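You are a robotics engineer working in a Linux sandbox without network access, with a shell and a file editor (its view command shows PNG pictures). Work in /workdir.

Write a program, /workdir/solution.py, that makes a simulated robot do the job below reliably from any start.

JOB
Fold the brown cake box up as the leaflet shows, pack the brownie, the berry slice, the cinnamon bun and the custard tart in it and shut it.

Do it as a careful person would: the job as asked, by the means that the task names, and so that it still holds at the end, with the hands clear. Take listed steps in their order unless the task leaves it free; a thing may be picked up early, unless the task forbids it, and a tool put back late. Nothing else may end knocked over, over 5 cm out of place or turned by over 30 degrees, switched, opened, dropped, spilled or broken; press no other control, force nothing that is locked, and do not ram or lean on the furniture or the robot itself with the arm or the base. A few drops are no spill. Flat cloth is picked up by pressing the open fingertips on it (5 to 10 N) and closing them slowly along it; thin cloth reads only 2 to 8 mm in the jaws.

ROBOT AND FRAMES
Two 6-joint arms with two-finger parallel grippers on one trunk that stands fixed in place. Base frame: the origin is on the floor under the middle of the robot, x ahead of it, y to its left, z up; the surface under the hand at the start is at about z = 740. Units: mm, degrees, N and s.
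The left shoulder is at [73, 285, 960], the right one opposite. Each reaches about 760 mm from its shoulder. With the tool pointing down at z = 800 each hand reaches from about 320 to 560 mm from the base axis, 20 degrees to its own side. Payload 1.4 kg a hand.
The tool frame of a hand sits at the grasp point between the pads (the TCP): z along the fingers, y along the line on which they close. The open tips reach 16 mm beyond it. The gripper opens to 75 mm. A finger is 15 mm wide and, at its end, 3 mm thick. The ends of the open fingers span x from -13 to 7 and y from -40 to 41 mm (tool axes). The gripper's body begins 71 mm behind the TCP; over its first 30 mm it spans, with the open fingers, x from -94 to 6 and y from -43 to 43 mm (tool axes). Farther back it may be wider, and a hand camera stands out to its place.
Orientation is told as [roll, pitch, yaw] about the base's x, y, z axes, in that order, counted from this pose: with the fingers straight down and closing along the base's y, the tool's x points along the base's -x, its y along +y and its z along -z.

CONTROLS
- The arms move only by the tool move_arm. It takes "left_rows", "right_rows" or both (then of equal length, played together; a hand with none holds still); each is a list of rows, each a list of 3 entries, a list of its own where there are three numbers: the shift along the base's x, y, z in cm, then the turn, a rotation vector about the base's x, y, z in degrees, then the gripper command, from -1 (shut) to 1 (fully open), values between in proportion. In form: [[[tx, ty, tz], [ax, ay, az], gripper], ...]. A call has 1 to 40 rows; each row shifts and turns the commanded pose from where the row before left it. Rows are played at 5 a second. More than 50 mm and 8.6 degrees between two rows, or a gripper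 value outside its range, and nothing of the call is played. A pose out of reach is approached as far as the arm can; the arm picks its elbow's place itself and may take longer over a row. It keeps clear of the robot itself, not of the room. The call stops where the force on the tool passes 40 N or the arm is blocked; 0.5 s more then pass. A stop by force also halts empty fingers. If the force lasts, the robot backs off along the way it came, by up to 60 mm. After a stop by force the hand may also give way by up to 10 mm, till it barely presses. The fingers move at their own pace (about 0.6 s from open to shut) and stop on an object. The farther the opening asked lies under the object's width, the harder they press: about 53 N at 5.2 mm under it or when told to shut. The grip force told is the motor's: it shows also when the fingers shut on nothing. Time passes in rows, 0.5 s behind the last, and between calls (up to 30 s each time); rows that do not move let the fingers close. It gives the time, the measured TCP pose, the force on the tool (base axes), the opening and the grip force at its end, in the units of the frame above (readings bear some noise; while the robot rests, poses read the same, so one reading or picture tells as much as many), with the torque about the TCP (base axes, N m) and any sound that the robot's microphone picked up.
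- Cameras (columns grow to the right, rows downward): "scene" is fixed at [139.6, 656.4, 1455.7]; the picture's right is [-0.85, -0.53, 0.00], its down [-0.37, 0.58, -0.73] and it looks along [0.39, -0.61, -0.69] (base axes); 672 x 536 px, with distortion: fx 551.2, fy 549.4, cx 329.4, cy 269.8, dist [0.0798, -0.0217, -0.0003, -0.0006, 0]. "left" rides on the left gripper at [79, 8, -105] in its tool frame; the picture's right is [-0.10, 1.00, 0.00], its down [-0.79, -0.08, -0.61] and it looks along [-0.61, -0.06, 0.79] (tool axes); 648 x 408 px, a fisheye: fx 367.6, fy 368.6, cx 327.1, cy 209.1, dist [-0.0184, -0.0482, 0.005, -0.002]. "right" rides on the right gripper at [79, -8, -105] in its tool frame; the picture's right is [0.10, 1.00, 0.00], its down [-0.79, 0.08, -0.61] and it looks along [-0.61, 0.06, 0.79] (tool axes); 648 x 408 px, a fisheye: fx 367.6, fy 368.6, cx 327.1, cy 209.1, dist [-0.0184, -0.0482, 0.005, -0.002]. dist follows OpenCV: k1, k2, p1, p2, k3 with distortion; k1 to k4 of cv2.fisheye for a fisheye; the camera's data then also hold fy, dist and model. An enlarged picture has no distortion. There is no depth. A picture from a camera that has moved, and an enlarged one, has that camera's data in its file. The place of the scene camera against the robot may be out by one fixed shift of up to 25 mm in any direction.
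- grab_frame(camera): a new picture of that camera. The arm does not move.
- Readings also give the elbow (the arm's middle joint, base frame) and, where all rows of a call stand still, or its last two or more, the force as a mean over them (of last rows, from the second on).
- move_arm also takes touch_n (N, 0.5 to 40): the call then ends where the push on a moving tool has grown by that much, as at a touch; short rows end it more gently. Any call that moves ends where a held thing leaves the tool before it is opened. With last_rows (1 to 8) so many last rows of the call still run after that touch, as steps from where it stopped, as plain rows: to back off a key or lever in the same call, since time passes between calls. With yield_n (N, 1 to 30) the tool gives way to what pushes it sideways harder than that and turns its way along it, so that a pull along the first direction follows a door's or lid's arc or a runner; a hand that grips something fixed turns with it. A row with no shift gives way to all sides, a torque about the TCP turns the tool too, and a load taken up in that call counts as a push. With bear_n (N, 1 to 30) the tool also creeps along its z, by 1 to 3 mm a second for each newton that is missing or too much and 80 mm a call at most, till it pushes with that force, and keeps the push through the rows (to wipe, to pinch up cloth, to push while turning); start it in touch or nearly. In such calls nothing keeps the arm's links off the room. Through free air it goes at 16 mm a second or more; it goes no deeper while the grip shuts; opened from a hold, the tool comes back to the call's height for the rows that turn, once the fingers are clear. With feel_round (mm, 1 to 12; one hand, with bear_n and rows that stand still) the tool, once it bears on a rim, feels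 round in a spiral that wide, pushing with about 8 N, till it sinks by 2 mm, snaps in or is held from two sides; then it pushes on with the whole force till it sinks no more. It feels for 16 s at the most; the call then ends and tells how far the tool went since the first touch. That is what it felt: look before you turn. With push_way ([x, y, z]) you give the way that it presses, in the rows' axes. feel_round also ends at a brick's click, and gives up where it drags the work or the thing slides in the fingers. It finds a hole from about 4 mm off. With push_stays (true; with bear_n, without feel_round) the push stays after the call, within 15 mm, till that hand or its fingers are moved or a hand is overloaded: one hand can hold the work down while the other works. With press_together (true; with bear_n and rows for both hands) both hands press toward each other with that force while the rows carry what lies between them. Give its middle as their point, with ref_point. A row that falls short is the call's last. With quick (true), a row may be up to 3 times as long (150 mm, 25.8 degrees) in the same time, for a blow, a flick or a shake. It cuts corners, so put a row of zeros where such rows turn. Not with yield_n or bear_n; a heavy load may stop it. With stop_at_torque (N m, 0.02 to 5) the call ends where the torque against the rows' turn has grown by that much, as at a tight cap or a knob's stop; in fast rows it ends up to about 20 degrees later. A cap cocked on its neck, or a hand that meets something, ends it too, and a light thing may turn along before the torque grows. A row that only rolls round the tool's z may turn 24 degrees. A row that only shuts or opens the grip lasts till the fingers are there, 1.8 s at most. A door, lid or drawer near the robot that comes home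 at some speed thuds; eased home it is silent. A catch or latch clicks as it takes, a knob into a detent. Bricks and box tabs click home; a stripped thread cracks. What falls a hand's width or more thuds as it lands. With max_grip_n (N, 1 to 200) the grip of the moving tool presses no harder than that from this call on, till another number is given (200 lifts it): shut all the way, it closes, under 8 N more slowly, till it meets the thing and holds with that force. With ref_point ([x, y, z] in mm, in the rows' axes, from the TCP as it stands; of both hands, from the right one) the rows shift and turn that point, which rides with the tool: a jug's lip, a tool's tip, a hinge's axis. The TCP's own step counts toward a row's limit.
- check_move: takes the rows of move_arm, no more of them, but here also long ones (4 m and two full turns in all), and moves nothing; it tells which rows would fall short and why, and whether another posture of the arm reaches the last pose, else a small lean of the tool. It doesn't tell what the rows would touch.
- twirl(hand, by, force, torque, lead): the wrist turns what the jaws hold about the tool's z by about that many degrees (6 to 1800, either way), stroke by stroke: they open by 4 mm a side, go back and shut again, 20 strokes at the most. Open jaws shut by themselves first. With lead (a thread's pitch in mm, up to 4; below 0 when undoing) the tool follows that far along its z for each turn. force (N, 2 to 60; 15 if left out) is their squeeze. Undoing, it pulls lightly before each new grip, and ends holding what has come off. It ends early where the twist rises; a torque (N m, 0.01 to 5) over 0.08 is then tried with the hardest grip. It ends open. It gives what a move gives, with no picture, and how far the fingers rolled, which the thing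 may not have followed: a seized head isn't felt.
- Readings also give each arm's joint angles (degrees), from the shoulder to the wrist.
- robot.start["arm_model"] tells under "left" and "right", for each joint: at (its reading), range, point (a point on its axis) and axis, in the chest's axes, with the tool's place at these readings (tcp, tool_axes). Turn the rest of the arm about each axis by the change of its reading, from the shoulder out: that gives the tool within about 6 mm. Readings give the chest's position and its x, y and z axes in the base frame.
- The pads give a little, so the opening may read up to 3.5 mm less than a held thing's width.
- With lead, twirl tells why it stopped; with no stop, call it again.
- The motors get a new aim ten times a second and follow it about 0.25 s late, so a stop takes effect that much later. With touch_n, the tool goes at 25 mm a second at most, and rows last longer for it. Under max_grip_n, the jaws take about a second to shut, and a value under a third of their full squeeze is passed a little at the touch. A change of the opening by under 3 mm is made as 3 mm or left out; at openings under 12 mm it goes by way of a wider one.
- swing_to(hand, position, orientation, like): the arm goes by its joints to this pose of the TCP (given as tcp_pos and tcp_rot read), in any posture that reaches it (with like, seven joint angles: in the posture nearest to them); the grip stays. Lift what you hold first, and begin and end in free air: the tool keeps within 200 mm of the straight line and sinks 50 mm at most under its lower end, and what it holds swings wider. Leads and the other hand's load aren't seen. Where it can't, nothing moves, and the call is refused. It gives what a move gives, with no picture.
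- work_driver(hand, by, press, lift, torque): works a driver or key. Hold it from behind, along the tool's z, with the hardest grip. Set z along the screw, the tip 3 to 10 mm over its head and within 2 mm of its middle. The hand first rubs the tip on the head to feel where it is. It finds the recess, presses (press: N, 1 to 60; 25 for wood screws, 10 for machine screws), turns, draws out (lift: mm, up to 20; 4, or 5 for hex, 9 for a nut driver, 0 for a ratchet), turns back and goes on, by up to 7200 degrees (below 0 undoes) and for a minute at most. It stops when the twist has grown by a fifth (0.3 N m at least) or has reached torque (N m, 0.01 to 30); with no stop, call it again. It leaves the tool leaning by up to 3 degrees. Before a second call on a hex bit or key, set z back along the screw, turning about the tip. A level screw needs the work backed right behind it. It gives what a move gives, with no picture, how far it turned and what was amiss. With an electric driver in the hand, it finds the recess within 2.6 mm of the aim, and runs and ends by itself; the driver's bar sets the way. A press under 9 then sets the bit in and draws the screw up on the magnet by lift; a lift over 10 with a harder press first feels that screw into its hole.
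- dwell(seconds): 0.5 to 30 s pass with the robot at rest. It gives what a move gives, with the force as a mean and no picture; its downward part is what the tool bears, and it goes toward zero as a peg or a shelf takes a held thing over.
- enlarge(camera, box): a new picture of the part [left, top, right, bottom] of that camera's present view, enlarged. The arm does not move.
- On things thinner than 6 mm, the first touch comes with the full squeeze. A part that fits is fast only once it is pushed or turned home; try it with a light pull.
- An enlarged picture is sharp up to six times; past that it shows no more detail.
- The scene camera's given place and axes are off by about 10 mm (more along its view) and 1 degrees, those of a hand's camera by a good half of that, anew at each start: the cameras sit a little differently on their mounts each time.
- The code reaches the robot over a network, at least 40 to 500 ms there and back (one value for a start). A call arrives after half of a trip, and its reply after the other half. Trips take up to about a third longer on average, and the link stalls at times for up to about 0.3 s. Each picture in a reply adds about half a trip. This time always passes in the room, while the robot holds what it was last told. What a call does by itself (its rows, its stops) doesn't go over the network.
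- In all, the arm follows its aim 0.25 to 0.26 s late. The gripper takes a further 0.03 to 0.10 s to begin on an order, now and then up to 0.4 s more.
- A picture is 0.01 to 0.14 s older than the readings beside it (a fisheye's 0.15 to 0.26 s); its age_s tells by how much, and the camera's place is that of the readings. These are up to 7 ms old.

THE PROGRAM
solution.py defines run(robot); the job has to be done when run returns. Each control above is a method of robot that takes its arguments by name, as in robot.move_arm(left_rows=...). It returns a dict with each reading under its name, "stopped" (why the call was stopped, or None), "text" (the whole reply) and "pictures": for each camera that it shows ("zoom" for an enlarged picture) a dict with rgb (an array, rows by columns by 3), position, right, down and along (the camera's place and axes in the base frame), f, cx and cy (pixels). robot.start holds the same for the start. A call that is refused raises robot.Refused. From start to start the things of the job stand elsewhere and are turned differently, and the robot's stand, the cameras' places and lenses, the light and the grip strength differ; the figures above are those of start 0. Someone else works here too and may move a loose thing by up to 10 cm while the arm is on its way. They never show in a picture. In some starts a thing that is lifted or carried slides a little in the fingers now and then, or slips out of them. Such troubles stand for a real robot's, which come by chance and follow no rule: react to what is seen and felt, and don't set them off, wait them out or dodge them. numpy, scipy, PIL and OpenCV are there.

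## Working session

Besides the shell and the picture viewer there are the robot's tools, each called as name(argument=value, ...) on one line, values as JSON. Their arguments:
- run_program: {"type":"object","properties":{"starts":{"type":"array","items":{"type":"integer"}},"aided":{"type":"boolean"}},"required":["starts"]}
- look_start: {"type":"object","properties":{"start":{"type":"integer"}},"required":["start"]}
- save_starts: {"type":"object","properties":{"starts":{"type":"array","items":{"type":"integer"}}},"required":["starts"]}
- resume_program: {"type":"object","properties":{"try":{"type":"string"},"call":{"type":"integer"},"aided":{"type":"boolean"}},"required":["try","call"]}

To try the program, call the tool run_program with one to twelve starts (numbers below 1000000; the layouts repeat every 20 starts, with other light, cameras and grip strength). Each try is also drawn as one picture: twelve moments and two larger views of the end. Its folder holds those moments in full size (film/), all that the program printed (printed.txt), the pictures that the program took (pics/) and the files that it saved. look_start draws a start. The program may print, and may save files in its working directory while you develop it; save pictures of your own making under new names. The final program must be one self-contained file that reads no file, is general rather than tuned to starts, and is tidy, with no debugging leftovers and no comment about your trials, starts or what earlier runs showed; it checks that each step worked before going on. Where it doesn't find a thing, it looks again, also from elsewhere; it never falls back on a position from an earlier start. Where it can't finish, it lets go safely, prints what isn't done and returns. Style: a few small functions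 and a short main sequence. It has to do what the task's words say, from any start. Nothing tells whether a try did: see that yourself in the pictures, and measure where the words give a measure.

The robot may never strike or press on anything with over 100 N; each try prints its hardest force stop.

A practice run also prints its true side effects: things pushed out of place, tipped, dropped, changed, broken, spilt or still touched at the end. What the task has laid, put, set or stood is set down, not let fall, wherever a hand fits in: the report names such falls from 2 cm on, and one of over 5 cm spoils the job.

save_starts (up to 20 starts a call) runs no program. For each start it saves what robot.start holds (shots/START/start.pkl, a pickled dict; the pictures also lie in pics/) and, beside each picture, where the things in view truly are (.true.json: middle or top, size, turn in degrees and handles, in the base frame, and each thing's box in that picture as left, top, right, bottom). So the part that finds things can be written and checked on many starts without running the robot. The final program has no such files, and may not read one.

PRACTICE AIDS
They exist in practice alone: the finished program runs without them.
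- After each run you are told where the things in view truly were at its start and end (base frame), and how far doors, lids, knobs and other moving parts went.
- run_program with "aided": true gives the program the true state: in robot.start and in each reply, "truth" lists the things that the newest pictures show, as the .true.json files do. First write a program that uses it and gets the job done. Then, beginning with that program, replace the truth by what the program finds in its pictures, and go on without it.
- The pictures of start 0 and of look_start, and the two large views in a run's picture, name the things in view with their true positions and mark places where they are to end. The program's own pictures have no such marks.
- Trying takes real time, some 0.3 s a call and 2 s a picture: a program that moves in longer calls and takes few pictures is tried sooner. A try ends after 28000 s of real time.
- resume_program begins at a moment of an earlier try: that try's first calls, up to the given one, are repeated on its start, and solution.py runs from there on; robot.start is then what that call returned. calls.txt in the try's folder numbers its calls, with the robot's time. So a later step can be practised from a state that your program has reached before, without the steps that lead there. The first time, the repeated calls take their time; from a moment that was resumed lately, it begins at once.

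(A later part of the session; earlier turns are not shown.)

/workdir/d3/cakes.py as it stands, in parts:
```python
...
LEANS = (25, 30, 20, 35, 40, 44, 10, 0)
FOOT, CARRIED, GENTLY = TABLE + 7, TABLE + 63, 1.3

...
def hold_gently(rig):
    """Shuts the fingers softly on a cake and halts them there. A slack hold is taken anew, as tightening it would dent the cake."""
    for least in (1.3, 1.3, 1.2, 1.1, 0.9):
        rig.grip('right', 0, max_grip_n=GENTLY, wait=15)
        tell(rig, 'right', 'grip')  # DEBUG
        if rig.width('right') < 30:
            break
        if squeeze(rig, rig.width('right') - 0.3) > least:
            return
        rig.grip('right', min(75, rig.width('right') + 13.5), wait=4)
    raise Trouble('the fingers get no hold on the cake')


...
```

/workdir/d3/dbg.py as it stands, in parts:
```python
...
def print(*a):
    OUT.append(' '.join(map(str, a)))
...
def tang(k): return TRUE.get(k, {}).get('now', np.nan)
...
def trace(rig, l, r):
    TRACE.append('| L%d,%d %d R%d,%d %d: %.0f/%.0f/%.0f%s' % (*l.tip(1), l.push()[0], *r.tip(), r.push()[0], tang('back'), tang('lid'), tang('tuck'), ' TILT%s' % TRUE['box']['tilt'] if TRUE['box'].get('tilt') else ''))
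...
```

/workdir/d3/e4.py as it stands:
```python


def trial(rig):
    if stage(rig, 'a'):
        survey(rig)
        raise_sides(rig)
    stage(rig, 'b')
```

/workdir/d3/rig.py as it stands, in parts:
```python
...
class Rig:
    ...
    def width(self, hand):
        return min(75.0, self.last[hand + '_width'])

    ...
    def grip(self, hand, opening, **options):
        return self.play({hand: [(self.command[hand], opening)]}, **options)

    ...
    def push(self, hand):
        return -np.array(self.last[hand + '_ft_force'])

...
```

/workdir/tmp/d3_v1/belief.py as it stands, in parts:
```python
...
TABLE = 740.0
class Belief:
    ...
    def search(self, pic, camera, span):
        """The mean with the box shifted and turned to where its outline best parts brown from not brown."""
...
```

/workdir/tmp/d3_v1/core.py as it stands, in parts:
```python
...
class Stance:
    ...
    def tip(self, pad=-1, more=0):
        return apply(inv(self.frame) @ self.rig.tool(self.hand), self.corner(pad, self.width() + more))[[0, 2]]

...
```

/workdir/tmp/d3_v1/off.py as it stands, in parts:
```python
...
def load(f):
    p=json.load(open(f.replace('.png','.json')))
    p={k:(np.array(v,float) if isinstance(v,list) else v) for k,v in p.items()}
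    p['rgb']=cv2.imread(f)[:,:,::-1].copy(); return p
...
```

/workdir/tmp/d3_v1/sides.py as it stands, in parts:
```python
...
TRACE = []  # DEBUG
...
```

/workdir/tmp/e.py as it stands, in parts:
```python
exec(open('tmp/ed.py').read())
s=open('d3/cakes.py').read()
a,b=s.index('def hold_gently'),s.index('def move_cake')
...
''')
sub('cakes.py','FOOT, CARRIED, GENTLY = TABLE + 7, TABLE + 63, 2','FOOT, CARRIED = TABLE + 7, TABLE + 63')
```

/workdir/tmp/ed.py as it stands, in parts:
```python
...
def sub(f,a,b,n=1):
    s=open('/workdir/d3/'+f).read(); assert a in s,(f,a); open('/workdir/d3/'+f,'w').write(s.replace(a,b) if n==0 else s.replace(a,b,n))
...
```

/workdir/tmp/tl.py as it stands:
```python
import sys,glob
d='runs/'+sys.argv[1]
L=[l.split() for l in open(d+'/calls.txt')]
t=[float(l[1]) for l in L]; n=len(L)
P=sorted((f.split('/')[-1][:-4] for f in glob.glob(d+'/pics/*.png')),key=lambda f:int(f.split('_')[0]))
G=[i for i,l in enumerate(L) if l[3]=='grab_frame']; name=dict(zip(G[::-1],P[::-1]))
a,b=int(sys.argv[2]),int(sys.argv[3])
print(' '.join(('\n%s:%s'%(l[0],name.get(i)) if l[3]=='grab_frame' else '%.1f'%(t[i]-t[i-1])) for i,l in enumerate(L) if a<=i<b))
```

run_program(starts=[352,375,376,362,348])

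```text
start 352: the program ran to its end; ended at 919 s after 601 calls; force stops 0; side effects: none; picture: runs/122_start352/film.png
truly, at the start (base frame, mm): brown cake box middle [398.0, 190.0, 741.0], turned -8.0 degrees; brownie middle [411.0, -222.0, 759.0], turned 86.0 degrees; brown cake box inside top [398.0, 192.0, 743.0], turned -8.0 degrees; berry slice middle [421.0, -134.0, 759.0], turned 80.0 degrees; cinnamon bun middle [505.0, -232.0, 761.0], turned 103.0 degrees; custard tart middle [513.0, -145.0, 759.0], turned 83.0 degrees; brown cake box left front ear middle [270.0, 90.0, 741.0], turned to -0.0 degrees (shut 90.0, open 0.0); brown cake box front wall middle [381.0, 74.0, 741.0], turned to -0.0 degrees (shut 90.0, open 0.0); brown cake box wall top middle [377.0, 45.0, 741.0], turned to -0.0 degrees (shut 90.0, open 0.0); brown cake box left side middle [287.0, 206.0, 741.0], turned to 0.0 degrees (shut 90.0, open 0.0); brown cake box inner wall middle [373.0, 17.0, 741.0], turned to 0.0 degrees (shut 90.0, open 0.0); brown cake box right front ear middle [492.0, 57.0, 741.0], turned to -0.0 degrees (shut 90.0, open 0.0); brown cake box right side middle [509.0, 174.0, 741.0], turned to 0.0 degrees (shut 90.0, open 0.0); serving slate middle [462.0, -183.0, 744.0], turned 83.0 degrees; brown cake box left back ear middle [305.0, 322.0, 741.0], turned to 0.0 degrees (shut 90.0, open 0.0); brown cake box back wall middle [415.0, 306.0, 741.0], turned to -0.0 degrees (shut 90.0, open 0.0)
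truly, at the end (base frame, mm): brown cake box middle [398.0, 190.0, 741.0], turned -8.0 degrees; brownie middle [409.0, -223.0, 759.0], turned 82.0 degrees; brown cake box inside top [398.0, 192.0, 743.0], turned -8.0 degrees; berry slice middle [415.0, -134.0, 759.0], turned 81.0 degrees; cinnamon bun middle [507.0, -237.0, 761.0], turned 108.0 degrees; custard tart middle [515.0, -149.0, 759.0], turned 86.0 degrees; serving slate middle [462.0, -183.0, 744.0], turned 83.0 degrees; brown cake box right front ear middle [492.0, 57.0, 741.0], turned to -0.0 degrees (shut 90.0, open 0.0); brown cake box inner wall middle [373.0, 17.0, 741.0], turned to 0.0 degrees (shut 90.0, open 0.0); brown cake box wall top middle [377.0, 45.0, 741.0], turned to -0.0 degrees (shut 90.0, open 0.0); brown cake box left lid wing middle [331.0, 435.0, 741.0], turned to 0.0 degrees (shut 90.0, open 0.0); brown cake box front wall middle [381.0, 74.0, 741.0], turned to -0.0 degrees (shut 90.0, open 0.0); brown cake box lid flap middle [448.0, 523.0, 741.0], turned to 0.0 degrees (shut 90.0, open 0.0); brown cake box lid middle [432.0, 417.0, 741.0], turned to 0.0 degrees (shut 90.0, open 0.0); brown cake box left back ear middle [305.0, 322.0, 741.0], turned to 0.0 degrees (shut 90.0, open 0.0); brown cake box right side middle [509.0, 174.0, 741.0], turned to 0.0 degrees (shut 90.0, open 0.0)
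truly, parts that move: brown cake box left front ear turns from 90 (shut) to 0 (open) degrees: -0 at the start, -0 to -0 on the way, -0 at the end; brown cake box front wall turns from 90 (shut) to 0 (open) degrees: -0 at the start, -0 to -0 on the way, -0 at the end; brown cake box wall top turns from 90 (shut) to 0 (open) degrees: -0 at the start, -0 to -0 on the way, -0 at the end; brown cake box left side turns from 90 (shut) to 0 (open) degrees: 0 at the start, 0 to 0 on the way, 0 at the end; brown cake box inner wall turns from 90 (shut) to 0 (open) degrees: 0 at the start, 0 to 0 on the way, 0 at the end; brown cake box right front ear turns from 90 (shut) to 0 (open) degrees: -0 at the start, -0 to -0 on the way, -0 at the end; brown cake box right side turns from 90 (shut) to 0 (open) degrees: 0 at the start, 0 to 0 on the way, 0 at the end; brown cake box left back ear turns from 90 (shut) to 0 (open) degrees: 0 at the start, 0 to 0 on the way, 0 at the end
| 1 retries

start 375: the program ran to its end; ended at 1163 s after 691 calls; force stops 0; side effects: berry slice was let fall 4 cm into its place; picture: runs/122_start375/film.png
truly, at the start (base frame, mm): brown cake box middle [407.0, 178.0, 741.0], turned 9.0 degrees; brownie middle [573.0, -217.0, 759.0], turned 178.0 degrees; brown cake box inside top [407.0, 180.0, 743.0], turned 9.0 degrees; berry slice middle [484.0, -211.0, 759.0], turned 172.0 degrees; cinnamon bun middle [579.0, -124.0, 761.0], turned -165.0 degrees; custard tart middle [491.0, -119.0, 759.0], turned 175.0 degrees; brown cake box left side middle [297.0, 161.0, 741.0], turned to 0.0 degrees (shut 90.0, open 0.0); brown cake box left front ear middle [315.0, 45.0, 741.0], turned to -0.0 degrees (shut 90.0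, open 0.0); brown cake box front wall middle [425.0, 62.0, 741.0], turned to -0.0 degrees (shut 90.0, open 0.0); brown cake box wall top middle [430.0, 34.0, 741.0], turned to -0.0 degrees (shut 90.0, open 0.0); brown cake box left back ear middle [279.0, 276.0, 741.0], turned to 0.0 degrees (shut 90.0, open 0.0); brown cake box inner wall middle [434.0, 6.0, 741.0], turned to 0.0 degrees (shut 90.0, open 0.0); brown cake box back wall middle [389.0, 294.0, 741.0], turned to -0.0 degrees (shut 90.0, open 0.0); brown cake box right side middle [518.0, 196.0, 741.0], turned to 0.0 degrees (shut 90.0, open 0.0); brown cake box right front ear middle [536.0, 80.0, 741.0], turned to -0.0 degrees (shut 90.0, open 0.0); brown cake box right back ear middle [500.0, 311.0, 741.0], turned to 0.0 degrees (shut 90.0, open 0.0)
truly, at the end (base frame, mm): brown cake box middle [407.0, 178.0, 741.0], turned 9.0 degrees; brownie middle [573.0, -218.0, 759.0], turned 179.0 degrees; brown cake box inside top [407.0, 180.0, 743.0], turned 9.0 degrees; berry slice middle [489.0, -209.0, 759.0], turned 172.0 degrees; cinnamon bun middle [586.0, -119.0, 761.0], turned -169.0 degrees; custard tart middle [493.0, -117.0, 759.0], turned 170.0 degrees; serving slate middle [532.0, -168.0, 744.0], turned 175.0 degrees; brown cake box inner wall middle [434.0, 6.0, 741.0], turned to 0.0 degrees (shut 90.0, open 0.0); brown cake box wall top middle [430.0, 34.0, 741.0], turned to -0.0 degrees (shut 90.0, open 0.0); brown cake box front wall middle [425.0, 62.0, 741.0], turned to -0.0 degrees (shut 90.0, open 0.0); brown cake box right front ear middle [536.0, 80.0, 741.0], turned to -0.0 degrees (shut 90.0, open 0.0); brown cake box lid flap middle [355.0, 511.0, 741.0], turned to 0.0 degrees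 (shut 90.0, open 0.0); brown cake box left front ear middle [315.0, 45.0, 741.0], turned to -0.0 degrees (shut 90.0, open 0.0); brown cake box left lid wing middle [271.0, 392.0, 741.0], turned to 0.0 degrees (shut 90.0, open 0.0); brown cake box lid middle [372.0, 405.0, 741.0], turned to 0.0 degrees (shut 90.0, open 0.0); brown cake box right lid wing middle [472.0, 424.0, 741.0], turned to 0.0 degrees (shut 90.0, open 0.0)
truly, parts that move: brown cake box left side turns from 90 (shut) to 0 (open) degrees: 0 at the start, 0 to 0 on the way, 0 at the end; brown cake box left front ear turns from 90 (shut) to 0 (open) degrees: -0 at the start, -0 to -0 on the way, -0 at the end; brown cake box front wall turns from 90 (shut) to 0 (open) degrees: -0 at the start, -0 to -0 on the way, -0 at the end; brown cake box wall top turns from 90 (shut) to 0 (open) degrees: -0 at the start, -0 to -0 on the way, -0 at the end; brown cake box left back ear turns from 90 (shut) to 0 (open) degrees: 0 at the start, 0 to 0 on the way, 0 at the end; brown cake box inner wall turns from 90 (shut) to 0 (open) degrees: 0 at the start, 0 to 0 on the way, 0 at the end; brown cake box back wall turns from 90 (shut) to 0 (open) degrees: -0 at the start, -0 to -0 on the way, -0 at the end; brown cake box right side turns from 90 (shut) to 0 (open) degrees: 0 at the start, 0 to 0 on the way, 0 at the end
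| 0 retries

start 376: the program ran to its end; ended at 1120 s after 729 calls; force stops 0; side effects: none; picture: runs/122_start376/film.png
truly, at the start (base frame, mm): brown cake box middle [338.0, 130.0, 741.0], turned -20.0 degrees; brownie middle [301.0, -254.0, 759.0], turned 14.0 degrees; brown cake box inside top [339.0, 131.0, 743.0], turned -20.0 degrees; berry slice middle [388.0, -236.0, 759.0], turned 8.0 degrees; cinnamon bun middle [320.0, -346.0, 761.0], turned 31.0 degrees; custard tart middle [406.0, -327.0, 759.0], turned 11.0 degrees; brown cake box wall top middle [289.0, -8.0, 741.0], turned to -0.0 degrees (shut 90.0, open 0.0); brown cake box front wall middle [299.0, 19.0, 741.0], turned to -0.0 degrees (shut 90.0, open 0.0); brown cake box inner wall middle [280.0, -35.0, 741.0], turned to 0.0 degrees (shut 90.0, open 0.0); serving slate middle [354.0, -290.0, 744.0], turned 11.0 degrees; brown cake box left front ear middle [193.0, 57.0, 741.0], turned to -0.0 degrees (shut 90.0, open 0.0); brown cake box right front ear middle [404.0, -19.0, 741.0], turned to -0.0 degrees (shut 90.0, open 0.0); brown cake box left side middle [233.0, 168.0, 741.0], turned to 0.0 degrees (shut 90.0, open 0.0); brown cake box right side middle [444.0, 92.0, 741.0], turned to 0.0 degrees (shut 90.0, open 0.0); brown cake box back wall middle [378.0, 240.0, 741.0], turned to -0.0 degrees (shut 90.0, open 0.0); brown cake box left back ear middle [272.0, 277.0, 741.0], turned to 0.0 degrees (shut 90.0, open 0.0)
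truly, at the end (base frame, mm): brown cake box middle [338.0, 130.0, 741.0], turned -20.0 degrees; brownie middle [307.0, -264.0, 759.0], turned 12.0 degrees; brown cake box inside top [339.0, 131.0, 743.0], turned -20.0 degrees; berry slice middle [387.0, -237.0, 759.0], turned 8.0 degrees; cinnamon bun middle [316.0, -354.0, 761.0], turned 31.0 degrees; custard tart middle [404.0, -330.0, 759.0], turned 13.0 degrees; serving slate middle [354.0, -291.0, 744.0], turned 11.0 degrees; brown cake box left lid wing middle [320.0, 383.0, 741.0], turned to 0.0 degrees (shut 90.0, open 0.0); brown cake box right front ear middle [404.0, -19.0, 741.0], turned to -0.0 degrees (shut 90.0, open 0.0); brown cake box lid flap middle [451.0, 447.0, 741.0], turned to 0.0 degrees (shut 90.0, open 0.0); brown cake box inner wall middle [280.0, -35.0, 741.0], turned to 0.0 degrees (shut 90.0, open 0.0); brown cake box wall top middle [289.0, -8.0, 741.0], turned to -0.0 degrees (shut 90.0, open 0.0); brown cake box lid middle [415.0, 346.0, 741.0], turned to 0.0 degrees (shut 90.0, open 0.0); brown cake box left back ear middle [272.0, 277.0, 741.0], turned to 0.0 degrees (shut 90.0, open 0.0); brown cake box front wall middle [299.0, 19.0, 741.0], turned to -0.0 degrees (shut 90.0, open 0.0); brown cake box back wall middle [378.0, 240.0, 741.0], turned to -0.0 degrees (shut 90.0, open 0.0)
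truly, parts that move: brown cake box wall top turns from 90 (shut) to 0 (open) degrees: -0 at the start, -0 to -0 on the way, -0 at the end; brown cake box front wall turns from 90 (shut) to 0 (open) degrees: -0 at the start, -0 to -0 on the way, -0 at the end; brown cake box inner wall turns from 90 (shut) to 0 (open) degrees: 0 at the start, 0 to 0 on the way, 0 at the end; brown cake box left front ear turns from 90 (shut) to 0 (open) degrees: -0 at the start, -0 to -0 on the way, -0 at the end; brown cake box right front ear turns from 90 (shut) to 0 (open) degrees: -0 at the start, -0 to -0 on the way, -0 at the end; brown cake box left side turns from 90 (shut) to 0 (open) degrees: 0 at the start, 0 to 0 on the way, 0 at the end; brown cake box right side turns from 90 (shut) to 0 (open) degrees: 0 at the start, 0 to 0 on the way, 0 at the end; brown cake box back wall turns from 90 (shut) to 0 (open) degrees: -0 at the start, -0 to -0 on the way, -0 at the end
| 0 retries

start 362: the program ran to its end; ended at 610 s after 425 calls; force stops 0; side effects: custard tart was let fall 4 cm into its place; picture: runs/122_start362/film.png
truly, at the start (base frame, mm): brown cake box middle [469.0, 113.0, 741.0], turned 15.0 degrees; brownie middle [667.0, -244.0, 759.0], turned 168.0 degrees; brown cake box inside top [469.0, 115.0, 743.0], turned 15.0 degrees; berry slice middle [581.0, -222.0, 759.0], turned 162.0 degrees; cinnamon bun middle [690.0, -153.0, 761.0], turned -175.0 degrees; custard tart middle [604.0, -132.0, 759.0], turned 165.0 degrees; brown cake box left side middle [361.0, 84.0, 741.0], turned to 0.0 degrees (shut 90.0, open 0.0); brown cake box left back ear middle [331.0, 196.0, 741.0], turned to 0.0 degrees (shut 90.0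, open 0.0); brown cake box left front ear middle [392.0, -30.0, 741.0], turned to -0.0 degrees (shut 90.0, open 0.0); brown cake box back wall middle [438.0, 226.0, 741.0], turned to -0.0 degrees (shut 90.0, open 0.0); brown cake box front wall middle [500.0, 0.0, 741.0], turned to -0.0 degrees (shut 90.0, open 0.0); brown cake box left lid wing middle [310.0, 311.0, 741.0], turned to 0.0 degrees (shut 90.0, open 0.0); brown cake box wall top middle [508.0, -28.0, 741.0], turned to -0.0 degrees (shut 90.0, open 0.0); brown cake box inner wall middle [515.0, -55.0, 741.0], turned to 0.0 degrees (shut 90.0, open 0.0); brown cake box lid middle [409.0, 334.0, 741.0], turned to 0.0 degrees (shut 90.0, open 0.0); brown cake box right side middle [578.0, 143.0, 741.0], turned to 0.0 degrees (shut 90.0, open 0.0)
truly, at the end (base frame, mm): brown cake box middle [469.0, 113.0, 741.0], turned 15.0 degrees; brownie middle [654.0, -242.0, 759.0], turned 169.0 degrees; brown cake box inside top [469.0, 115.0, 743.0], turned 15.0 degrees; berry slice middle [569.0, -220.0, 759.0], turned 163.0 degrees; cinnamon bun middle [690.0, -153.0, 761.0], turned -175.0 degrees; custard tart middle [603.0, -135.0, 759.0], turned 167.0 degrees; brown cake box inner wall middle [515.0, -55.0, 741.0], turned to 0.0 degrees (shut 90.0, open 0.0); serving slate middle [635.0, -188.0, 744.0], turned 165.0 degrees; brown cake box wall top middle [508.0, -28.0, 741.0], turned to -0.0 degrees (shut 90.0, open 0.0); brown cake box front wall middle [500.0, 0.0, 741.0], turned to -0.0 degrees (shut 90.0, open 0.0); brown cake box right front ear middle [608.0, 29.0, 741.0], turned to -0.0 degrees (shut 90.0, open 0.0); brown cake box left front ear middle [392.0, -30.0, 741.0], turned to -0.0 degrees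 (shut 90.0, open 0.0); brown cake box lid flap middle [381.0, 438.0, 741.0], turned to 0.0 degrees (shut 90.0, open 0.0); brown cake box right side middle [578.0, 143.0, 741.0], turned to 0.0 degrees (shut 90.0, open 0.0); brown cake box left side middle [361.0, 84.0, 741.0], turned to 0.0 degrees (shut 90.0, open 0.0); brown cake box left lid wing middle [310.0, 311.0, 741.0], turned to 0.0 degrees (shut 90.0, open 0.0)
truly, parts that move: brown cake box left side turns from 90 (shut) to 0 (open) degrees: 0 at the start, 0 to 0 on the way, 0 at the end; brown cake box left back ear turns from 90 (shut) to 0 (open) degrees: 0 at the start, 0 to 0 on the way, 0 at the end; brown cake box left front ear turns from 90 (shut) to 0 (open) degrees: -0 at the start, -0 to -0 on the way, -0 at the end; brown cake box back wall turns from 90 (shut) to 0 (open) degrees: -0 at the start, -0 to -0 on the way, -0 at the end; brown cake box front wall turns from 90 (shut) to 0 (open) degrees: -0 at the start, -0 to -0 on the way, -0 at the end; brown cake box left lid wing turns from 90 (shut) to 0 (open) degrees: 0 at the start, 0 to 0 on the way, 0 at the end; brown cake box wall top turns from 90 (shut) to 0 (open) degrees: -0 at the start, -0 to -0 on the way, -0 at the end; brown cake box inner wall turns from 90 (shut) to 0 (open) degrees: 0 at the start, 0 to 0 on the way, 0 at the end
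| 2 retries

start 348: the program ran to its end; ended at 831 s after 579 calls; force stops 0; side effects: brownie was let fall 2 cm into its place; picture: runs/122_start348/film.png
truly, at the start (base frame, mm): brown cake box middle [421.0, 246.0, 741.0], turned -10.0 degrees; brownie middle [485.0, -137.0, 759.0], turned -7.0 degrees; brown cake box inside top [421.0, 247.0, 743.0], turned -10.0 degrees; berry slice middle [573.0, -152.0, 759.0], turned -13.0 degrees; cinnamon bun middle [469.0, -230.0, 761.0], turned 10.0 degrees; custard tart middle [556.0, -244.0, 759.0], turned -10.0 degrees; brown cake box inner wall middle [389.0, 74.0, 741.0], turned to 0.0 degrees (shut 90.0, open 0.0); brown cake box wall top middle [394.0, 102.0, 741.0], turned to -0.0 degrees (shut 90.0, open 0.0); brown cake box left front ear middle [290.0, 150.0, 741.0], turned to -0.0 degrees (shut 90.0, open 0.0); brown cake box front wall middle [400.0, 130.0, 741.0], turned to -0.0 degrees (shut 90.0, open 0.0); serving slate middle [521.0, -191.0, 744.0], turned -10.0 degrees; brown cake box left side middle [311.0, 266.0, 741.0], turned to 0.0 degrees (shut 90.0, open 0.0); brown cake box right front ear middle [510.0, 110.0, 741.0], turned to -0.0 degrees (shut 90.0, open 0.0); brown cake box right side middle [531.0, 225.0, 741.0], turned to 0.0 degrees (shut 90.0, open 0.0); brown cake box left back ear middle [332.0, 381.0, 741.0], turned to 0.0 degrees (shut 90.0, open 0.0); brown cake box back wall middle [442.0, 361.0, 741.0], turned to -0.0 degrees (shut 90.0, open 0.0)
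truly, at the end (base frame, mm): brown cake box middle [421.0, 246.0, 741.0], turned -10.0 degrees; brownie middle [483.0, -141.0, 759.0], turned -13.0 degrees; brown cake box inside top [421.0, 247.0, 743.0], turned -10.0 degrees; berry slice middle [569.0, -152.0, 759.0], turned -13.0 degrees; cinnamon bun middle [461.0, -233.0, 761.0], turned 14.0 degrees; custard tart middle [555.0, -244.0, 759.0], turned -4.0 degrees; serving slate middle [521.0, -191.0, 744.0], turned -10.0 degrees; brown cake box lid middle [463.0, 471.0, 741.0], turned to 0.0 degrees (shut 90.0, open 0.0); brown cake box lid flap middle [482.0, 577.0, 741.0], turned to 0.0 degrees (shut 90.0, open 0.0); brown cake box back wall middle [442.0, 361.0, 741.0], turned to -0.0 degrees (shut 90.0, open 0.0); brown cake box right front ear middle [510.0, 110.0, 741.0], turned to -0.0 degrees (shut 90.0, open 0.0); brown cake box inner wall middle [389.0, 74.0, 741.0], turned to 0.0 degrees (shut 90.0, open 0.0); brown cake box left side middle [311.0, 266.0, 741.0], turned to 0.0 degrees (shut 90.0, open 0.0); brown cake box wall top middle [394.0, 102.0, 741.0], turned to -0.0 degrees (shut 90.0, open 0.0); brown cake box right lid wing middle [564.0, 456.0, 741.0], turned to 0.0 degrees (shut 90.0, open 0.0); brown cake box front wall middle [400.0, 130.0, 741.0], turned to -0.0 degrees (shut 90.0, open 0.0)
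truly, parts that move: brown cake box inner wall turns from 90 (shut) to 0 (open) degrees: 0 at the start, 0 to 0 on the way, 0 at the end; brown cake box wall top turns from 90 (shut) to 0 (open) degrees: -0 at the start, -0 to -0 on the way, -0 at the end; brown cake box left front ear turns from 90 (shut) to 0 (open) degrees: -0 at the start, -0 to -0 on the way, -0 at the end; brown cake box front wall turns from 90 (shut) to 0 (open) degrees: -0 at the start, -0 to -0 on the way, -0 at the end; brown cake box left side turns from 90 (shut) to 0 (open) degrees: 0 at the start, 0 to 0 on the way, 0 at the end; brown cake box right front ear turns from 90 (shut) to 0 (open) degrees: -0 at the start, -0 to -0 on the way, -0 at the end; brown cake box right side turns from 90 (shut) to 0 (open) degrees: 0 at the start, 0 to 0 on the way, 0 at the end; brown cake box left back ear turns from 90 (shut) to 0 (open) degrees: 0 at the start, 0 to 0 on the way, 0 at the end
| 0 retries
```

```bash
cd /workdir; cat > tmp/gh.py <<'EOF'
import sys,glob,re,numpy as np
A=[];n=[];F=[]
for r in sorted(glob.glob('runs/%s_*'%sys.argv[1])):
    k=0
    for l in open(r+'/trace.txt'):
        w=l.split()
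        if w and w[0]=='grip': k+=1; F.append(float(re.search(r' w[\d.]+/([\d.]+)',l)[1]))
        if w and w[0]=='Another': print(r[-3:],l.strip())
        if w and w[0]=='H':
            a=np.array([[float(x) for x in t.split('/')] for t in w[2:]]); A.append(a); n.append(k); k=0
            if np.ptp(a[:,0])>1 or a[3,1]<0.9 or a[:,1].max()>4.5: print(r[-3:],l.strip())
A=np.array(A); print(len(A),np.bincount(n),np.percentile(A[:,3,1],[0,2,10,50,90,98,100]),np.percentile(F,[0,2,10,50,90,98,100]))
EOF
python3 tmp/gh.py 122
```

```text
348 H bro 50.0/1.4 49.6/0.2 49.6/0.0 49.6/0.0
352 H bro 47.3/2.3 48.1/0.1 45.2/0.0 47.3/0.1
352 H cin 43.6/5.1 43.6/4.7 43.6/4.9 43.6/5.1
352 Another the fingers get no hold on the cake
362 Another the cinnamon bun is not where it was
362 Another the right hand cannot reach [601. -73. 813.]
375 H bro 43.2/4.6 43.2/4.0 43.2/3.4 43.2/3.8
375 H ber 41.4/1.7 41.8/2.1 38.9/0.0 38.9/0.2
376 H bro 47.5/1.4 47.7/2.0 47.3/0.0 47.3/0.0
376 H cin 43.3/5.3 43.3/5.4 43.3/5.1 43.3/5.6
376 H cin 43.8/5.2 43.8/5.0 43.8/4.6 43.8/5.1
376 H cin 43.1/5.4 43.1/5.7 43.1/5.8 43.1/5.0
376 H cus 42.9/4.9 42.9/5.2 42.9/4.8 42.9/4.9
164 [  0 134  15   9   5   1] [0.    0.382 1.3   2.1   3.    4.974 5.6  ] [0.3   0.7   1.1   1.8   2.97  4.762 5.7  ]
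```

```bash
cd /workdir && cat > tmp/gl.py <<'EOF'
import pickle,sys,glob,numpy as np
for r in sorted(glob.glob('runs/%s_*'%sys.argv[1])):
    print(r,[l.split()[1] for l in open(r+'/trace.txt') if l.startswith('H')].count('bro'),[l.split()[1] for l in open(r+'/trace.txt') if l.startswith('H')].count('ber'))
    L=[e for e in pickle.load(open(r+'/log.pkl','rb')) if e.get('cmd')]
    for k,e in enumerate(L):
        q=e['r']
        if q['right_width']<58 and q['right_gripper_force']<0.25 and q['right_tcp_pos'][2]>790 and L[k-1]['r']['right_gripper_force']>0.5 and L[k-1]['r']['right_width']<58:
            for e in L[k-4:k+3]:
                q=e['r']; odd=[l for l in q['text'].split('\n') if not l.startswith(('left_','right_','chest','clock','stops so')) and 'joints allow' not in l]
                print('  ','%.1f'%q['clock'],np.round(q['right_tcp_pos']),q['right_width'],q['right_gripper_force'],str(odd)[:170] if odd else '')
EOF
python3 tmp/gl.py 122
```

```text
runs/122_start348 3 10
   93.7 [ 486. -142.  761.] 50.0 1.7 
   94.4 [ 486. -142.  761.] 50.2 2.5 
   95.2 [ 486. -142.  761.] 50.2 2.8 
   96.0 [ 486. -142.  761.] 50.0 1.4 
   97.8 [ 486. -143.  804.] 49.6 0.1 ['stopped in row 5 (right hand): the held thing left the tool; the commanded pose is now the measured one']
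   98.6 [ 486. -142.  805.] 49.6 0.2 
   100.0 [ 485. -143.  805.] 49.6 0.0 
runs/122_start352 5 10
   137.0 [ 409. -224.  765.] 47.3 2.4 
   137.8 [ 409. -224.  765.] 47.3 1.8 
   138.7 [ 409. -224.  765.] 47.3 2.0 
   139.6 [ 409. -224.  765.] 47.3 2.3 
   141.2 [ 410. -225.  809.] 45.2 0.0 ['stopped in row 5 (right hand): the held thing left the tool; the commanded pose is now the measured one']
   142.2 [ 408. -226.  809.] 48.1 0.1 
   144.3 [ 406. -226.  810.] 45.2 0.0 
runs/122_start362 10 10
runs/122_start375 10 8
   521.8 [ 483. -213.  767.] 41.4 1.6 
   522.8 [ 483. -213.  767.] 41.4 1.6 
   523.9 [ 483. -213.  767.] 41.4 1.5 
   524.9 [ 483. -213.  767.] 41.4 1.7 
   527.2 [ 487. -210.  812.] 39.2 0.1 ['stopped in row 5 (right hand): the held thing left the tool; the commanded pose is now the measured one']
   528.3 [ 482. -213.  811.] 41.8 2.1 
   531.2 [ 483. -214.  811.] 38.9 0.0 
   523.9 [ 483. -213.  767.] 41.4 1.5 
   524.9 [ 483. -213.  767.] 41.4 1.7 
   527.2 [ 487. -210.  812.] 39.2 0.1 ['stopped in row 5 (right hand): the held thing left the tool; the commanded pose is now the measured one']
   528.3 [ 482. -213.  811.] 41.8 2.1 
   531.2 [ 483. -214.  811.] 38.9 0.0 
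   532.8 [ 483. -214.  811.] 41.8 0.2 
   534.4 [ 483. -214.  811.] 38.9 0.1 
runs/122_start376 9 10
   285.7 [ 298. -255.  770.] 47.5 1.3 
   286.6 [ 298. -255.  770.] 47.5 1.4 
   287.5 [ 298. -255.  770.] 47.5 1.4 
   289.1 [ 298. -254.  813.] 47.7 2.0 
   289.9 [ 299. -236.  815.] 47.3 0.1 ['stopped in row 1 (right hand): the held thing left the tool; the commanded pose is now the measured one']
   291.4 [ 296. -254.  813.] 47.3 0.0 
   292.3 [ 296. -255.  813.] 47.3 0.1 
```

```bash
cd /workdir && python3 - <<'EOF'
exec(open('tmp/ed.py').read())
sub('cakes.py',"""    for least in (1.3, 1.3, 1.2, 1.1, 0.9):
        rig.grip('right', 0, max_grip_n=GENTLY, wait=15)""","""    for force in (1.3, 1.4, 1.6, 1.8, 2):
        rig.grip('right', 0, max_grip_n=force, wait=15)""")
sub('cakes.py',"- 0.3) > least:","- 0.3) > 1.2:")
sub('cakes.py',"FOOT, CARRIED, GENTLY = TABLE + 7, TABLE + 63, 1.3","FOOT, CARRIED = TABLE + 7, TABLE + 63")
EOF
cat d3/sides.py; cat d3/carry.py; grep -h "ran into" runs/1[01][1569]_*/printed.txt | sort | uniq -c;  cat runs/{105,111,116,119}_*/printed.txt | sort | uniq -c | sort -rn
```

```text
# ---------------------------------------------------------------- the side walls

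BITE = [[(-30, 85, 75, 0)], [(-18, 3, 75, -2), (-18, 3, 55, 42), (-55, 3, 75, 0), (-55, 3, 30, 42)]]


def side_tracks(rig, s):
    return stances(rig, 'left', ('side', s), (0, -35, 35), (10, 20, 0), BITE)


def behind(angle, r, off=4):
    """The point, in a crease's frame, that lies off the middle of a wall at that angle, on its outer side."""
    c, s = np.cos(np.radians(angle)), np.sin(np.radians(angle))
    return r * c + off * s, 1.5 + r * s - off * c


def nip(hand, width, tilts, push, grip):
    """A small step in which the hand closes and tilts about its inner fingertip, which keeps bearing on the floor."""
    opening, at = max(width, hand.width() - 6), hand.tip(-1, 6)
    hand.go(*[hand.stop(*at, (hand.width() + opening) / 2 + 6, tilt, force=(-push / 5, -push), opening=opening) for tilt in tilts], max_grip_n=grip)
    TRACE.append('%.0f' % tang(hand.crease))  # DEBUG


def bend(hand, inside, push, steep):
    """Takes the wall by its edge, then, once it can be closed on, by its outer face."""
    for tilts in (range(0, 19, 3), (21, 24, 27), (31, 34), (37, 40), *[(40,)] * 3)[:7 if steep else 3]:
        if hand.width() > 1.1 * inside:
            nip(hand, inside, tilts, push, 12)
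    reach, start = -hand.tip()[0], hand.tilt()
    if steep and hand.width() < 1.1 * inside + 12 and reach > 25:
        for angle in (116, 124, 131, 138):
            x, z = np.subtract(behind(angle, 0.66 * reach, 1.5), (-reach, 4))
            if np.hypot(x, z) < hand.width() - 2:
                tilt = np.degrees(np.arctan2(z, x))
                nip(hand, np.hypot(x, z), np.linspace(start, tilt, int(abs(tilt - start) / 3) + 2)[1:], push, 28)
                start = tilt


def bite(rig, s, attempt):
    """One fingertip holds the floor down; the other pad takes a side wall, and the hand tilts and closes."""
    belief, name, tracks = rig.belief, ('side', s), side_tracks(rig, s)
    make_room(rig, [tracks], family(name))
    key = choose(rig, 'left', tracks, family(name))
    approach(rig, 'left', tracks, key)
    hand, angle = Stance(rig, 'left', belief.box(), name, *key), belief.angles()[name]
    inside, push = min(55, 68 - 51 * np.cos(np.radians(angle - 4))), 22 if angle < 28 else 17
    level = (-2.3, -3.3, -1.3)[attempt % 3] if angle < 4 else 0
    T = hand.pose(37.5 - inside, 3 + 0.65 * level, 75, level, 0)
    follow(rig, 'left', [(above(T, 75), 75), (above(T, 8), 75)], step=15, max_grip_n=200)
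    rig.settle('left', above(T, 8), 1.5)
    rig.go('left', T, step=4)
    press(rig, 'left', T, -push * Z, hand.corner(0 if angle < 4 else -1, 75), deepest=10)
    TRACE[:] = ['  bite %.0f:' % angle]  # DEBUG
    for _ in range(2 * (angle < 4)):  # lets the hand settle on both fingertips
        TRACE.append('(%.1f)' % hand.tilt())  # DEBUG
        hand.go(hand.stop(*hand.tip(0), 75, hand.tilt(), 0, (0, -push)))
        TRACE.append('(%.1f %.0fN)' % (hand.tilt(), hand.push()[1]))  # DEBUG
    belief.expect(name, min(angle + 15, 85), 18)
    rig.grip('left', 60, max_grip_n=12, wait=3)
    bend(hand, inside, push, angle > 28)
    print(*TRACE)  # DEBUG
    at, tilt, widths = hand.tip(-1, 6), hand.tilt(), [*np.arange(hand.width(), 75, 8), 75, 75]
    hand.go(*[hand.stop(*at, width + 6, tilt, force=(0, -5), opening=lag) for width, lag in zip(widths[1:], widths)],
            hand.stop(at[0], 45, 81, tilt, opening=75), hand.stop(*BITE[0][0]), step=20, max_grip_n=200)


TRACE = []  # DEBUG


def crease_tracks(most, box, angles):
    """Pinches the far side wall and lays it well over the floor."""
    for lean, c in product((0, 15, -15, 30), (-1, 1)):
        turn = [(box @ folded({('side', 1): a})['side', 1] @ tool_pose([108, 0, 1.5], rot(Z, lean) @ -X, c * Y), 0) for a in np.linspace(97, most, 9)]
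        T = turn[0][0]
        yield (lean, c), ([(back(T, 60), 75), (T, 75)], turn, turn[::-1], [(T, 40), (back(T, 60), 40)])


def crease_far_side(rig, attempt):
    tracks = partial(crease_tracks, 153)
    make_room(rig, [tracks], family(('side', 1)))
    roll_flap(rig, ('side', 1), tracks, 22)


def raise_sides(rig):
    until(rig, 'raise the right side wall', past(rig, ('side', 1), 66), partial(bite, rig, 1), 18)
    until(rig, 'crease the right side wall', past(rig, ('side', 1), 86.5), partial(crease_far_side, rig))
    until(rig, 'raise the left side wall', past(rig, ('side', -1), 71), partial(bite, rig, -1), 18)


# ---------------------------------------------------------------- shifting the box

HOME = (395, 190, 0)


def tipped(box, grasp, most):
    """The part in which a hand tips the box forward, over its front crease."""
    return [(above(box, min(2, a / 5)) @ hinge([0, -91.5, 0], X, a) @ grasp, 0) for a in np.linspace(0, most, 12 if most else 1)]


def carry_tracks(goal, tip, box, angles):
    for lean, s, v, c in product((20, 30, 10, 0) if tip else (0, 20, -20), (-1, 1), (-35,) if tip else (25, -25), (-1, 1)):
        if angles['side', s] > 55:
            grasp = folded({('side', s): min(88, angles['side', s])})['side', s] @ tool_pose([s * 110, v, 1.5], rot(Z, s * lean) @ (-s * X), c * Y)
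            yield (lean, s, v, c), ([(back(box @ grasp, 70), 60), (box @ grasp, 60)], [(B @ grasp, 0) for B in between(box, goal, 8)],
                                    tipped(goal, grasp, tip), [(goal @ grasp, 40), (back(goal @ grasp, 70), 40)])


def pinch(rig, hand, force=200):
    """Shuts a hand on card."""
    rig.grip(hand, 0, max_grip_n=force, wait=3 if force > 100 else 10)
    if rig.width(hand) < 1.2:
        raise Trouble(f'the {hand} hand missed the card')


def slide(rig, hand, goal):
    """Slides the box, which that hand holds, to a new place, or as near as the arm can. Gives the hand's pose in the box's frame."""
    belief, now = rig.belief, rig.belief.box()
    grasp, far = inv(now) @ rig.tool(hand), np.linalg.norm(untwist(inv(now) @ goal))
    if not rig.play({hand: [(rig.aim(hand, B @ grasp, -1.5 * Z), 0) for B in between(now, goal, 8)]}, step=15, turn=3, wait=1):
        got = rig.tool(hand) @ inv(grasp)
        goal = pose([*got[:2, 3], goal[2, 3]], rot(Z, untwist(got)[5]))
    belief.mean[belief.at['box']] = untwist(goal)
    belief.loosen('box', np.array([1, 1, 0, 0, 0, 0.4]) * min(8, far / 4))
    if rig.last['stopped']:
        raise Trouble(f'the {hand} hand ran into something')
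    return grasp


def carry(rig, goal, tip=0):
    """The left hand slides the box to a place by a side wall, and there tips it forward by that much."""
    tracks = partial(carry_tracks, goal, tip)
    come, *_, leave = approach(rig, 'left', tracks, choose(rig, 'left', tracks, PANELS))
    follow(rig, 'left', come, step=20)
    pinch(rig, 'left')
    grasp = slide(rig, 'left', goal)
    arc, leave = tipped(rig.belief.box(), grasp, tip), [(rig.belief.box() @ inv(goal) @ T, width) for T, width in leave]
    if tip:
        rig.belief.expect('front', 0.4 * tip, 10)
        follow(rig, 'left', arc + arc[::-1], step=15, turn=5)
    rig.grip('left', 40, wait=2)
    follow(rig, 'left', leave, step=20)


def room_for(rig, hand, steps, moving, box=None):
    """The room that a hand has for all of these steps' tracks."""
    arm = balls(OTHER[hand], PARK[OTHER[hand]], 0)
    return min(roomiest(choices(rig, hand, tracks, moving, box), arm)[0] for tracks in steps)


def drag_tracks(goal, box, angles):
    for turn in range(0, 360, 45):
        grasp = tool_pose([0, 20, CARD], -Z, rot(Z, turn) @ X)
        yield (turn,), ([(above(box @ grasp, 110), 60), (box @ grasp, 60)], [(B @ grasp, 60) for B in between(box, goal, 8)], [(above(goal @ grasp, 80), 60)])


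def drag(rig, goal):
    """The left hand presses on the floor of the box and slides it to a place."""
    tracks = partial(drag_tracks, goal)
    come, way, leave = approach(rig, 'left', tracks, choose(rig, 'left', tracks, PANELS))
    follow(rig, 'left', [(above(come[-1][0], 5), 60)], step=20)
    press(rig, 'left', come[-1][0], -16 * Z)
    rig.belief.mean[rig.belief.at['box']] = untwist(goal)
    rig.belief.loosen('box', [25, 25, 0, 0, 0, 6])
    for T, width in way[1:]:
        follow(rig, 'left', [(at_height(T, rig.tool('left')[2, 3]), width)], 6 * unit((T - way[0][0])[:3, 3]) - 16 * Z, step=10)
    follow(rig, 'left', leave, step=20)


def make_room(rig, steps, moving, usual=HOME):
    """Brings the box to where the left hand has room for these steps, unless it has that here."""
    belief, work = rig.belief, partial(room_for, rig, 'left', steps, moving)

    def worth(box):
        return min(work(box), standing_room(rig, box, belief.angles()) + 15, 115 - np.linalg.norm(box[:2, 3] - usual[:2]))

    if worth(belief.box()) < 15:
        move, goal = carry, best_place(rig, usual, work)
        if room_for(rig, 'left', [partial(carry_tracks, goal, 0)], PANELS) < 5:
            move, goal = drag, best_place(rig, (*usual[:2], untwist(belief.box())[5]), work, turn=0)
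        if worth(goal) > worth(belief.box()) + 4:
            move(rig, goal)
            inspect(rig)
      1 Another try to crease the right side wall: the left hand ran into something.
      3 Another try to raise the left side wall: the left hand ran into something.
     20 Another try to raise the right side wall: the left hand ran into something.
     39 The box is folded, packed and shut.
     20 Another try to raise the right side wall: the left hand ran into something.
     14 Another try to pack a cake: a cake is not found.
     10 Another try to pack a cake: the cake is not in the hand.
      5 Another try to raise the left side wall: there is no room to work.
      3 Another try to raise the left side wall: the left hand ran into something.
      3 Another try to pack a cake: the cinnamon bun is not where it was.
      2 Another try to pack a cake: the custard tart is not where it was.
      2 Another try to pack a cake: the berry slice is not where it was.
      1 Stopped: could not pack the cakes. Not done: pack the cakes; shut the lid.
      1 Another try to pack a cake: the brownie is not where it was.
      1 Another try to fold a wing in: the left hand does not see the box.
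      1 Another try to crease the right side wall: the left hand ran into something.
```

```bash
cd /workdir && cat > tmp/st1.py <<'EOF'
import pickle,sys,glob,re,numpy as np
for r in sorted(glob.glob('runs/%s/log.pkl'%sys.argv[1])):
    L=[e for e in pickle.load(open(r,'rb')) if e.get('cmd')]
    for k,e in enumerate(L):
        if e['r'].get('stopped') and 'left the tool' not in e['r']['text'] and e['r']['clock']<500:
            print(r[5:-8],end=': ')
            for e in L[k-3:k+1]:
                q=e['r']; print('%.1f z%.0f w%.0f F%s'%(q['clock'],q['left_tcp_pos'][2],q['left_width'],np.round(q['left_ft_force']).astype(int)),end=' | ')
            print(re.sub(r'\(.*','',[l for l in q['text'].split('\n') if 'stopped' in l][0]),re.findall(r'(\d+ N)',q['text']))
EOF
python3 tmp/st1.py '09*' ; python3 tmp/st1.py '1[01]*'; python3 tmp/tl.py 119_start375 10 190
```

```text
090_start116: 85.9 z756 w65 F[ 1  0 20] | 88.4 z759 w61 F[ 3  1 23] | 89.7 z760 w57 F[ 0  2 24] | 90.4 z766 w53 F[0 1 2] | stopped in row 1  ['40 N', '40 N']
090_start116: 148.4 z761 w56 F[ 2  1 20] | 149.6 z760 w51 F[ 0  2 20] | 150.6 z760 w46 F[-2  2 22] | 151.4 z764 w43 F[1 0 2] | stopped in row 2  ['40 N', '40 N']
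090_start76: 52.6 z753 w66 F[-1  1 27] | 54.6 z758 w64 F[ 2  0 25] | 56.3 z757 w61 F[-1  2 31] | 57.2 z767 w61 F[-2  0  7] | stopped in row 2  ['44 N', '44 N']
091_start123: 136.5 z760 w61 F[ 0  0 16] | 138.4 z768 w55 F[ 2  1 24] | 139.6 z772 w50 F[ 2  1 23] | 140.5 z780 w45 F[1 1 5] | stopped in row 2  ['40 N', '40 N']
091_start123: 167.9 z775 w47 F[ 1  0 17] | 169.6 z786 w41 F[0 0 4] | 170.8 z775 w42 F[-4  2 28] | 171.7 z788 w48 F[0 0 3] | stopped in row 1  ['46 N', '46 N']
091_start123: 201.6 z778 w39 F[-2  6 22] | 202.4 z778 w39 F[-2  4 21] | 203.1 z778 w39 F[-1  4 20] | 204.5 z787 w55 F[0 1 1] | stopped in row 5  ['46 N', '40 N']
092_start137: 438.4 z757 w62 F[-2  2 22] | 440.6 z766 w56 F[-3  0 20] | 441.9 z770 w51 F[-2  1 18] | 443.0 z773 w45 F[2 0 1] | stopped in row 2  ['40 N', '40 N']
092_start139: 337.6 z764 w64 F[ 0  0 16] | 339.7 z769 w58 F[-2  1 19] | 341.0 z769 w52 F[-1 -1 16] | 342.0 z771 w47 F[0 0 2] | stopped in row 2  ['40 N', '40 N']
092_start139: 358.6 z764 w61 F[ 1  1 16] | 360.6 z769 w55 F[-2  1 19] | 362.0 z769 w50 F[-4 -2 14] | 363.1 z771 w44 F[0 0 4] | stopped in row 2  ['40 N', '40 N']
092_start146: 146.8 z778 w42 F[0 0 2] | 147.8 z768 w42 F[ 0  1 23] | 149.1 z767 w42 F[-8  2 32] | 150.2 z776 w48 F[-2  0  6] | stopped in row 1  ['40 N', '40 N']
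092_start147: 143.6 z770 w48 F[-2  2 22] | 145.2 z781 w41 F[0 0 3] | 146.4 z769 w41 F[-2  1 22] | 147.6 z778 w47 F[-1  0  4] | stopped in row 1  ['42 N', '42 N']
092_start147: 324.0 z756 w75 F[ 0  1 28] | 324.9 z755 w75 F[ 1  3 36] | 331.6 z755 w68 F[-4  4 34] | 332.6 z760 w68 F[-4  2 23] | stopped in row 2  ['48 N', '48 N']
092_start152: 112.0 z755 w64 F[ 2  0 24] | 114.7 z762 w60 F[ 2  1 26] | 116.0 z763 w56 F[ 1  1 26] | 117.6 z775 w48 F[1 1 3] | stopped in row 2  ['40 N', '40 N']
102_start330: 102.5 z756 w66 F[ 1  1 28] | 104.5 z763 w60 F[ 0  0 28] | 105.7 z765 w54 F[-3 -1 30] | 106.7 z775 w49 F[-2  1  9] | stopped in row 2  ['43 N', '43 N']
102_start330: 123.5 z757 w61 F[-1  0 20] | 125.5 z766 w57 F[-1  0 27] | 126.8 z766 w52 F[-4  1 28] | 128.2 z775 w46 F[-2  1  8] | stopped in row 2  ['43 N', '41 N']
102_start331: 136.8 z756 w60 F[ 0  0 11] | 138.8 z762 w53 F[ 1  1 19] | 140.0 z762 w48 F[ 2  1 16] | 140.9 z766 w43 F[1 1 1] | stopped in row 2  ['40 N', '40 N']
102_start331: 339.0 z754 w67 F[ 0  3 27] | 341.1 z766 w65 F[-2  2 30] | 342.7 z771 w62 F[-1  2 26] | 344.0 z777 w56 F[1 0 0] | stopped in row 2  ['40 N', '40 N']
102_start335: 118.0 z787 w40 F[1 0 4] | 119.3 z776 w42 F[-1  3 24] | 120.3 z772 w42 F[-9  1 32] | 121.5 z785 w41 F[1 0 8] | stopped in row 1  ['41 N', '41 N']
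115_start348: 281.3 z757 w75 F[-4  2 17] | 282.5 z754 w75 F[-7  0 28] | 283.3 z753 w74 F[-9  3 35] | 284.3 z756 w75 F[-6  3 23] | stopped in row 1  ['42 N', '42 N']
115_start357: 137.5 z764 w42 F[-1  1 24] | 138.8 z761 w41 F[-6  3 26] | 139.6 z760 w41 F[-10   2  34] | 140.6 z771 w51 F[0 0 4] | stopped in row 1  ['40 N', '40 N']
118_start360: 228.2 z772 w75 F[0 0 0] | 230.2 z771 w2 F[1 0 0] | 233.1 z750 w2 F[0 1 8] | 235.8 z738 w4 F[3 0 9] | stopped in row 8  ['47 N', '47 N']
118_start366: 102.0 z764 w60 F[ 0  0 24] | 103.2 z767 w55 F[ 0  0 25] | 104.2 z767 w51 F[ 0  2 24] | 104.9 z775 w48 F[0 0 1] | stopped in row 1  ['40 N', '40 N']
118_start366: 129.5 z768 w48 F[ 1 -1 17] | 131.2 z778 w41 F[0 0 4] | 132.3 z767 w41 F[-4  0 26] | 133.3 z776 w51 F[-1  0  4] | stopped in row 1  ['48 N', '48 N']

11:014_right 4.2 
13:017_right 5.2 4.2 
16:021_left 2.6 1.1 1.0 1.5 1.2 1.3 1.0 1.1 2.8 2.2 1.9 1.8 4.2 1.6 
31:040_left 2.6 
33:042_left 2.6 1.0 1.1 1.1 1.4 1.3 1.2 1.1 1.1 2.4 2.3 1.9 1.4 1.4 4.8 1.8 
50:064_left 2.4 
52:066_left 2.7 1.0 1.4 1.3 1.1 6.5 2.2 1.5 1.3 1.5 3.9 1.7 
65:082_left 2.4 
67:085_left 2.5 1.0 1.1 1.6 1.4 2.3 2.2 1.4 1.3 3.0 3.4 
79:099_left 2.4 
81:101_left 2.4 1.0 1.0 1.1 1.4 1.1 2.0 2.2 1.5 1.4 1.1 3.0 3.3 
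95:118_left 2.3 
97:120_left 2.5 0.9 1.1 1.6 1.3 2.3 2.2 1.5 1.1 3.1 3.2 
109:134_left 2.3 
111:136_left 2.4 1.0 1.5 1.2 2.0 2.3 1.6 1.2 3.0 3.0 
122:149_left 2.6 
124:151_left 2.4 1.4 1.1 2.2 2.4 1.9 3.0 3.2 
133:161_left 7.1 
135:164_left 2.4 1.0 1.3 1.3 2.2 2.2 1.6 1.3 3.0 6.8 
146:176_left 2.6 
148:178_left 2.5 1.1 1.0 1.7 1.2 1.2 1.3 1.2 1.3 1.5 1.8 1.8 
161:193_left 6.8 
163:195_left 2.4 1.0 1.4 1.0 1.0 2.5 2.2 1.4 1.3 1.2 1.0 1.3 4.4 6.4 
178:212_left 6.5 
180:214_left 2.2 2.0 3.3 2.6 3.5 1.8 1.8 2.1 
189:224_left 7.3
```

```bash
cd /workdir && cp d3/sides.py tmp/sides_v7.py && python3 - <<'EOF'
exec(open('tmp/ed.py').read())
sub('sides.py',"""    opening, at = max(width, hand.width() - 6), hand.tip(-1, 6)
""","""    opening, at = max(width, hand.width() - 6), hand.tip(-1, 6)
    push -= np.clip(-hand.push()[1] - push, 0, 10)
""")
sub('sides.py',"""    TRACE.append('%.0f' % tang(hand.crease))  # DEBUG""","""    TRACE.append('%.0fN' % -hand.push()[1])  # DEBUG""")
EOF
d3/mk.sh carry.py sides.py flaps.py front.py lid.py cakes.py close.py e4.py; grep -n "def until" -A 28 d3/*.py | cut -d- -f3- | head -50
```

```text
d3/survey.py:141:def until(rig, task, done, step, tries=5):
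    """Tries a step, and looks at the box after each try, till it is done. After the last few tries a little less will do."""
    for attempt in range(tries + 1):
        if done(2 * max(0, attempt + 4 - tries)):
            return
        if attempt == tries:
            raise Trouble(f'could not {task}')
        try:
            step(attempt)
        except Trouble as trouble:
            print(f'Another try to {task}: {trouble}.')
            let_go(rig)
        with suppress(Trouble):
            inspect(rig)
```

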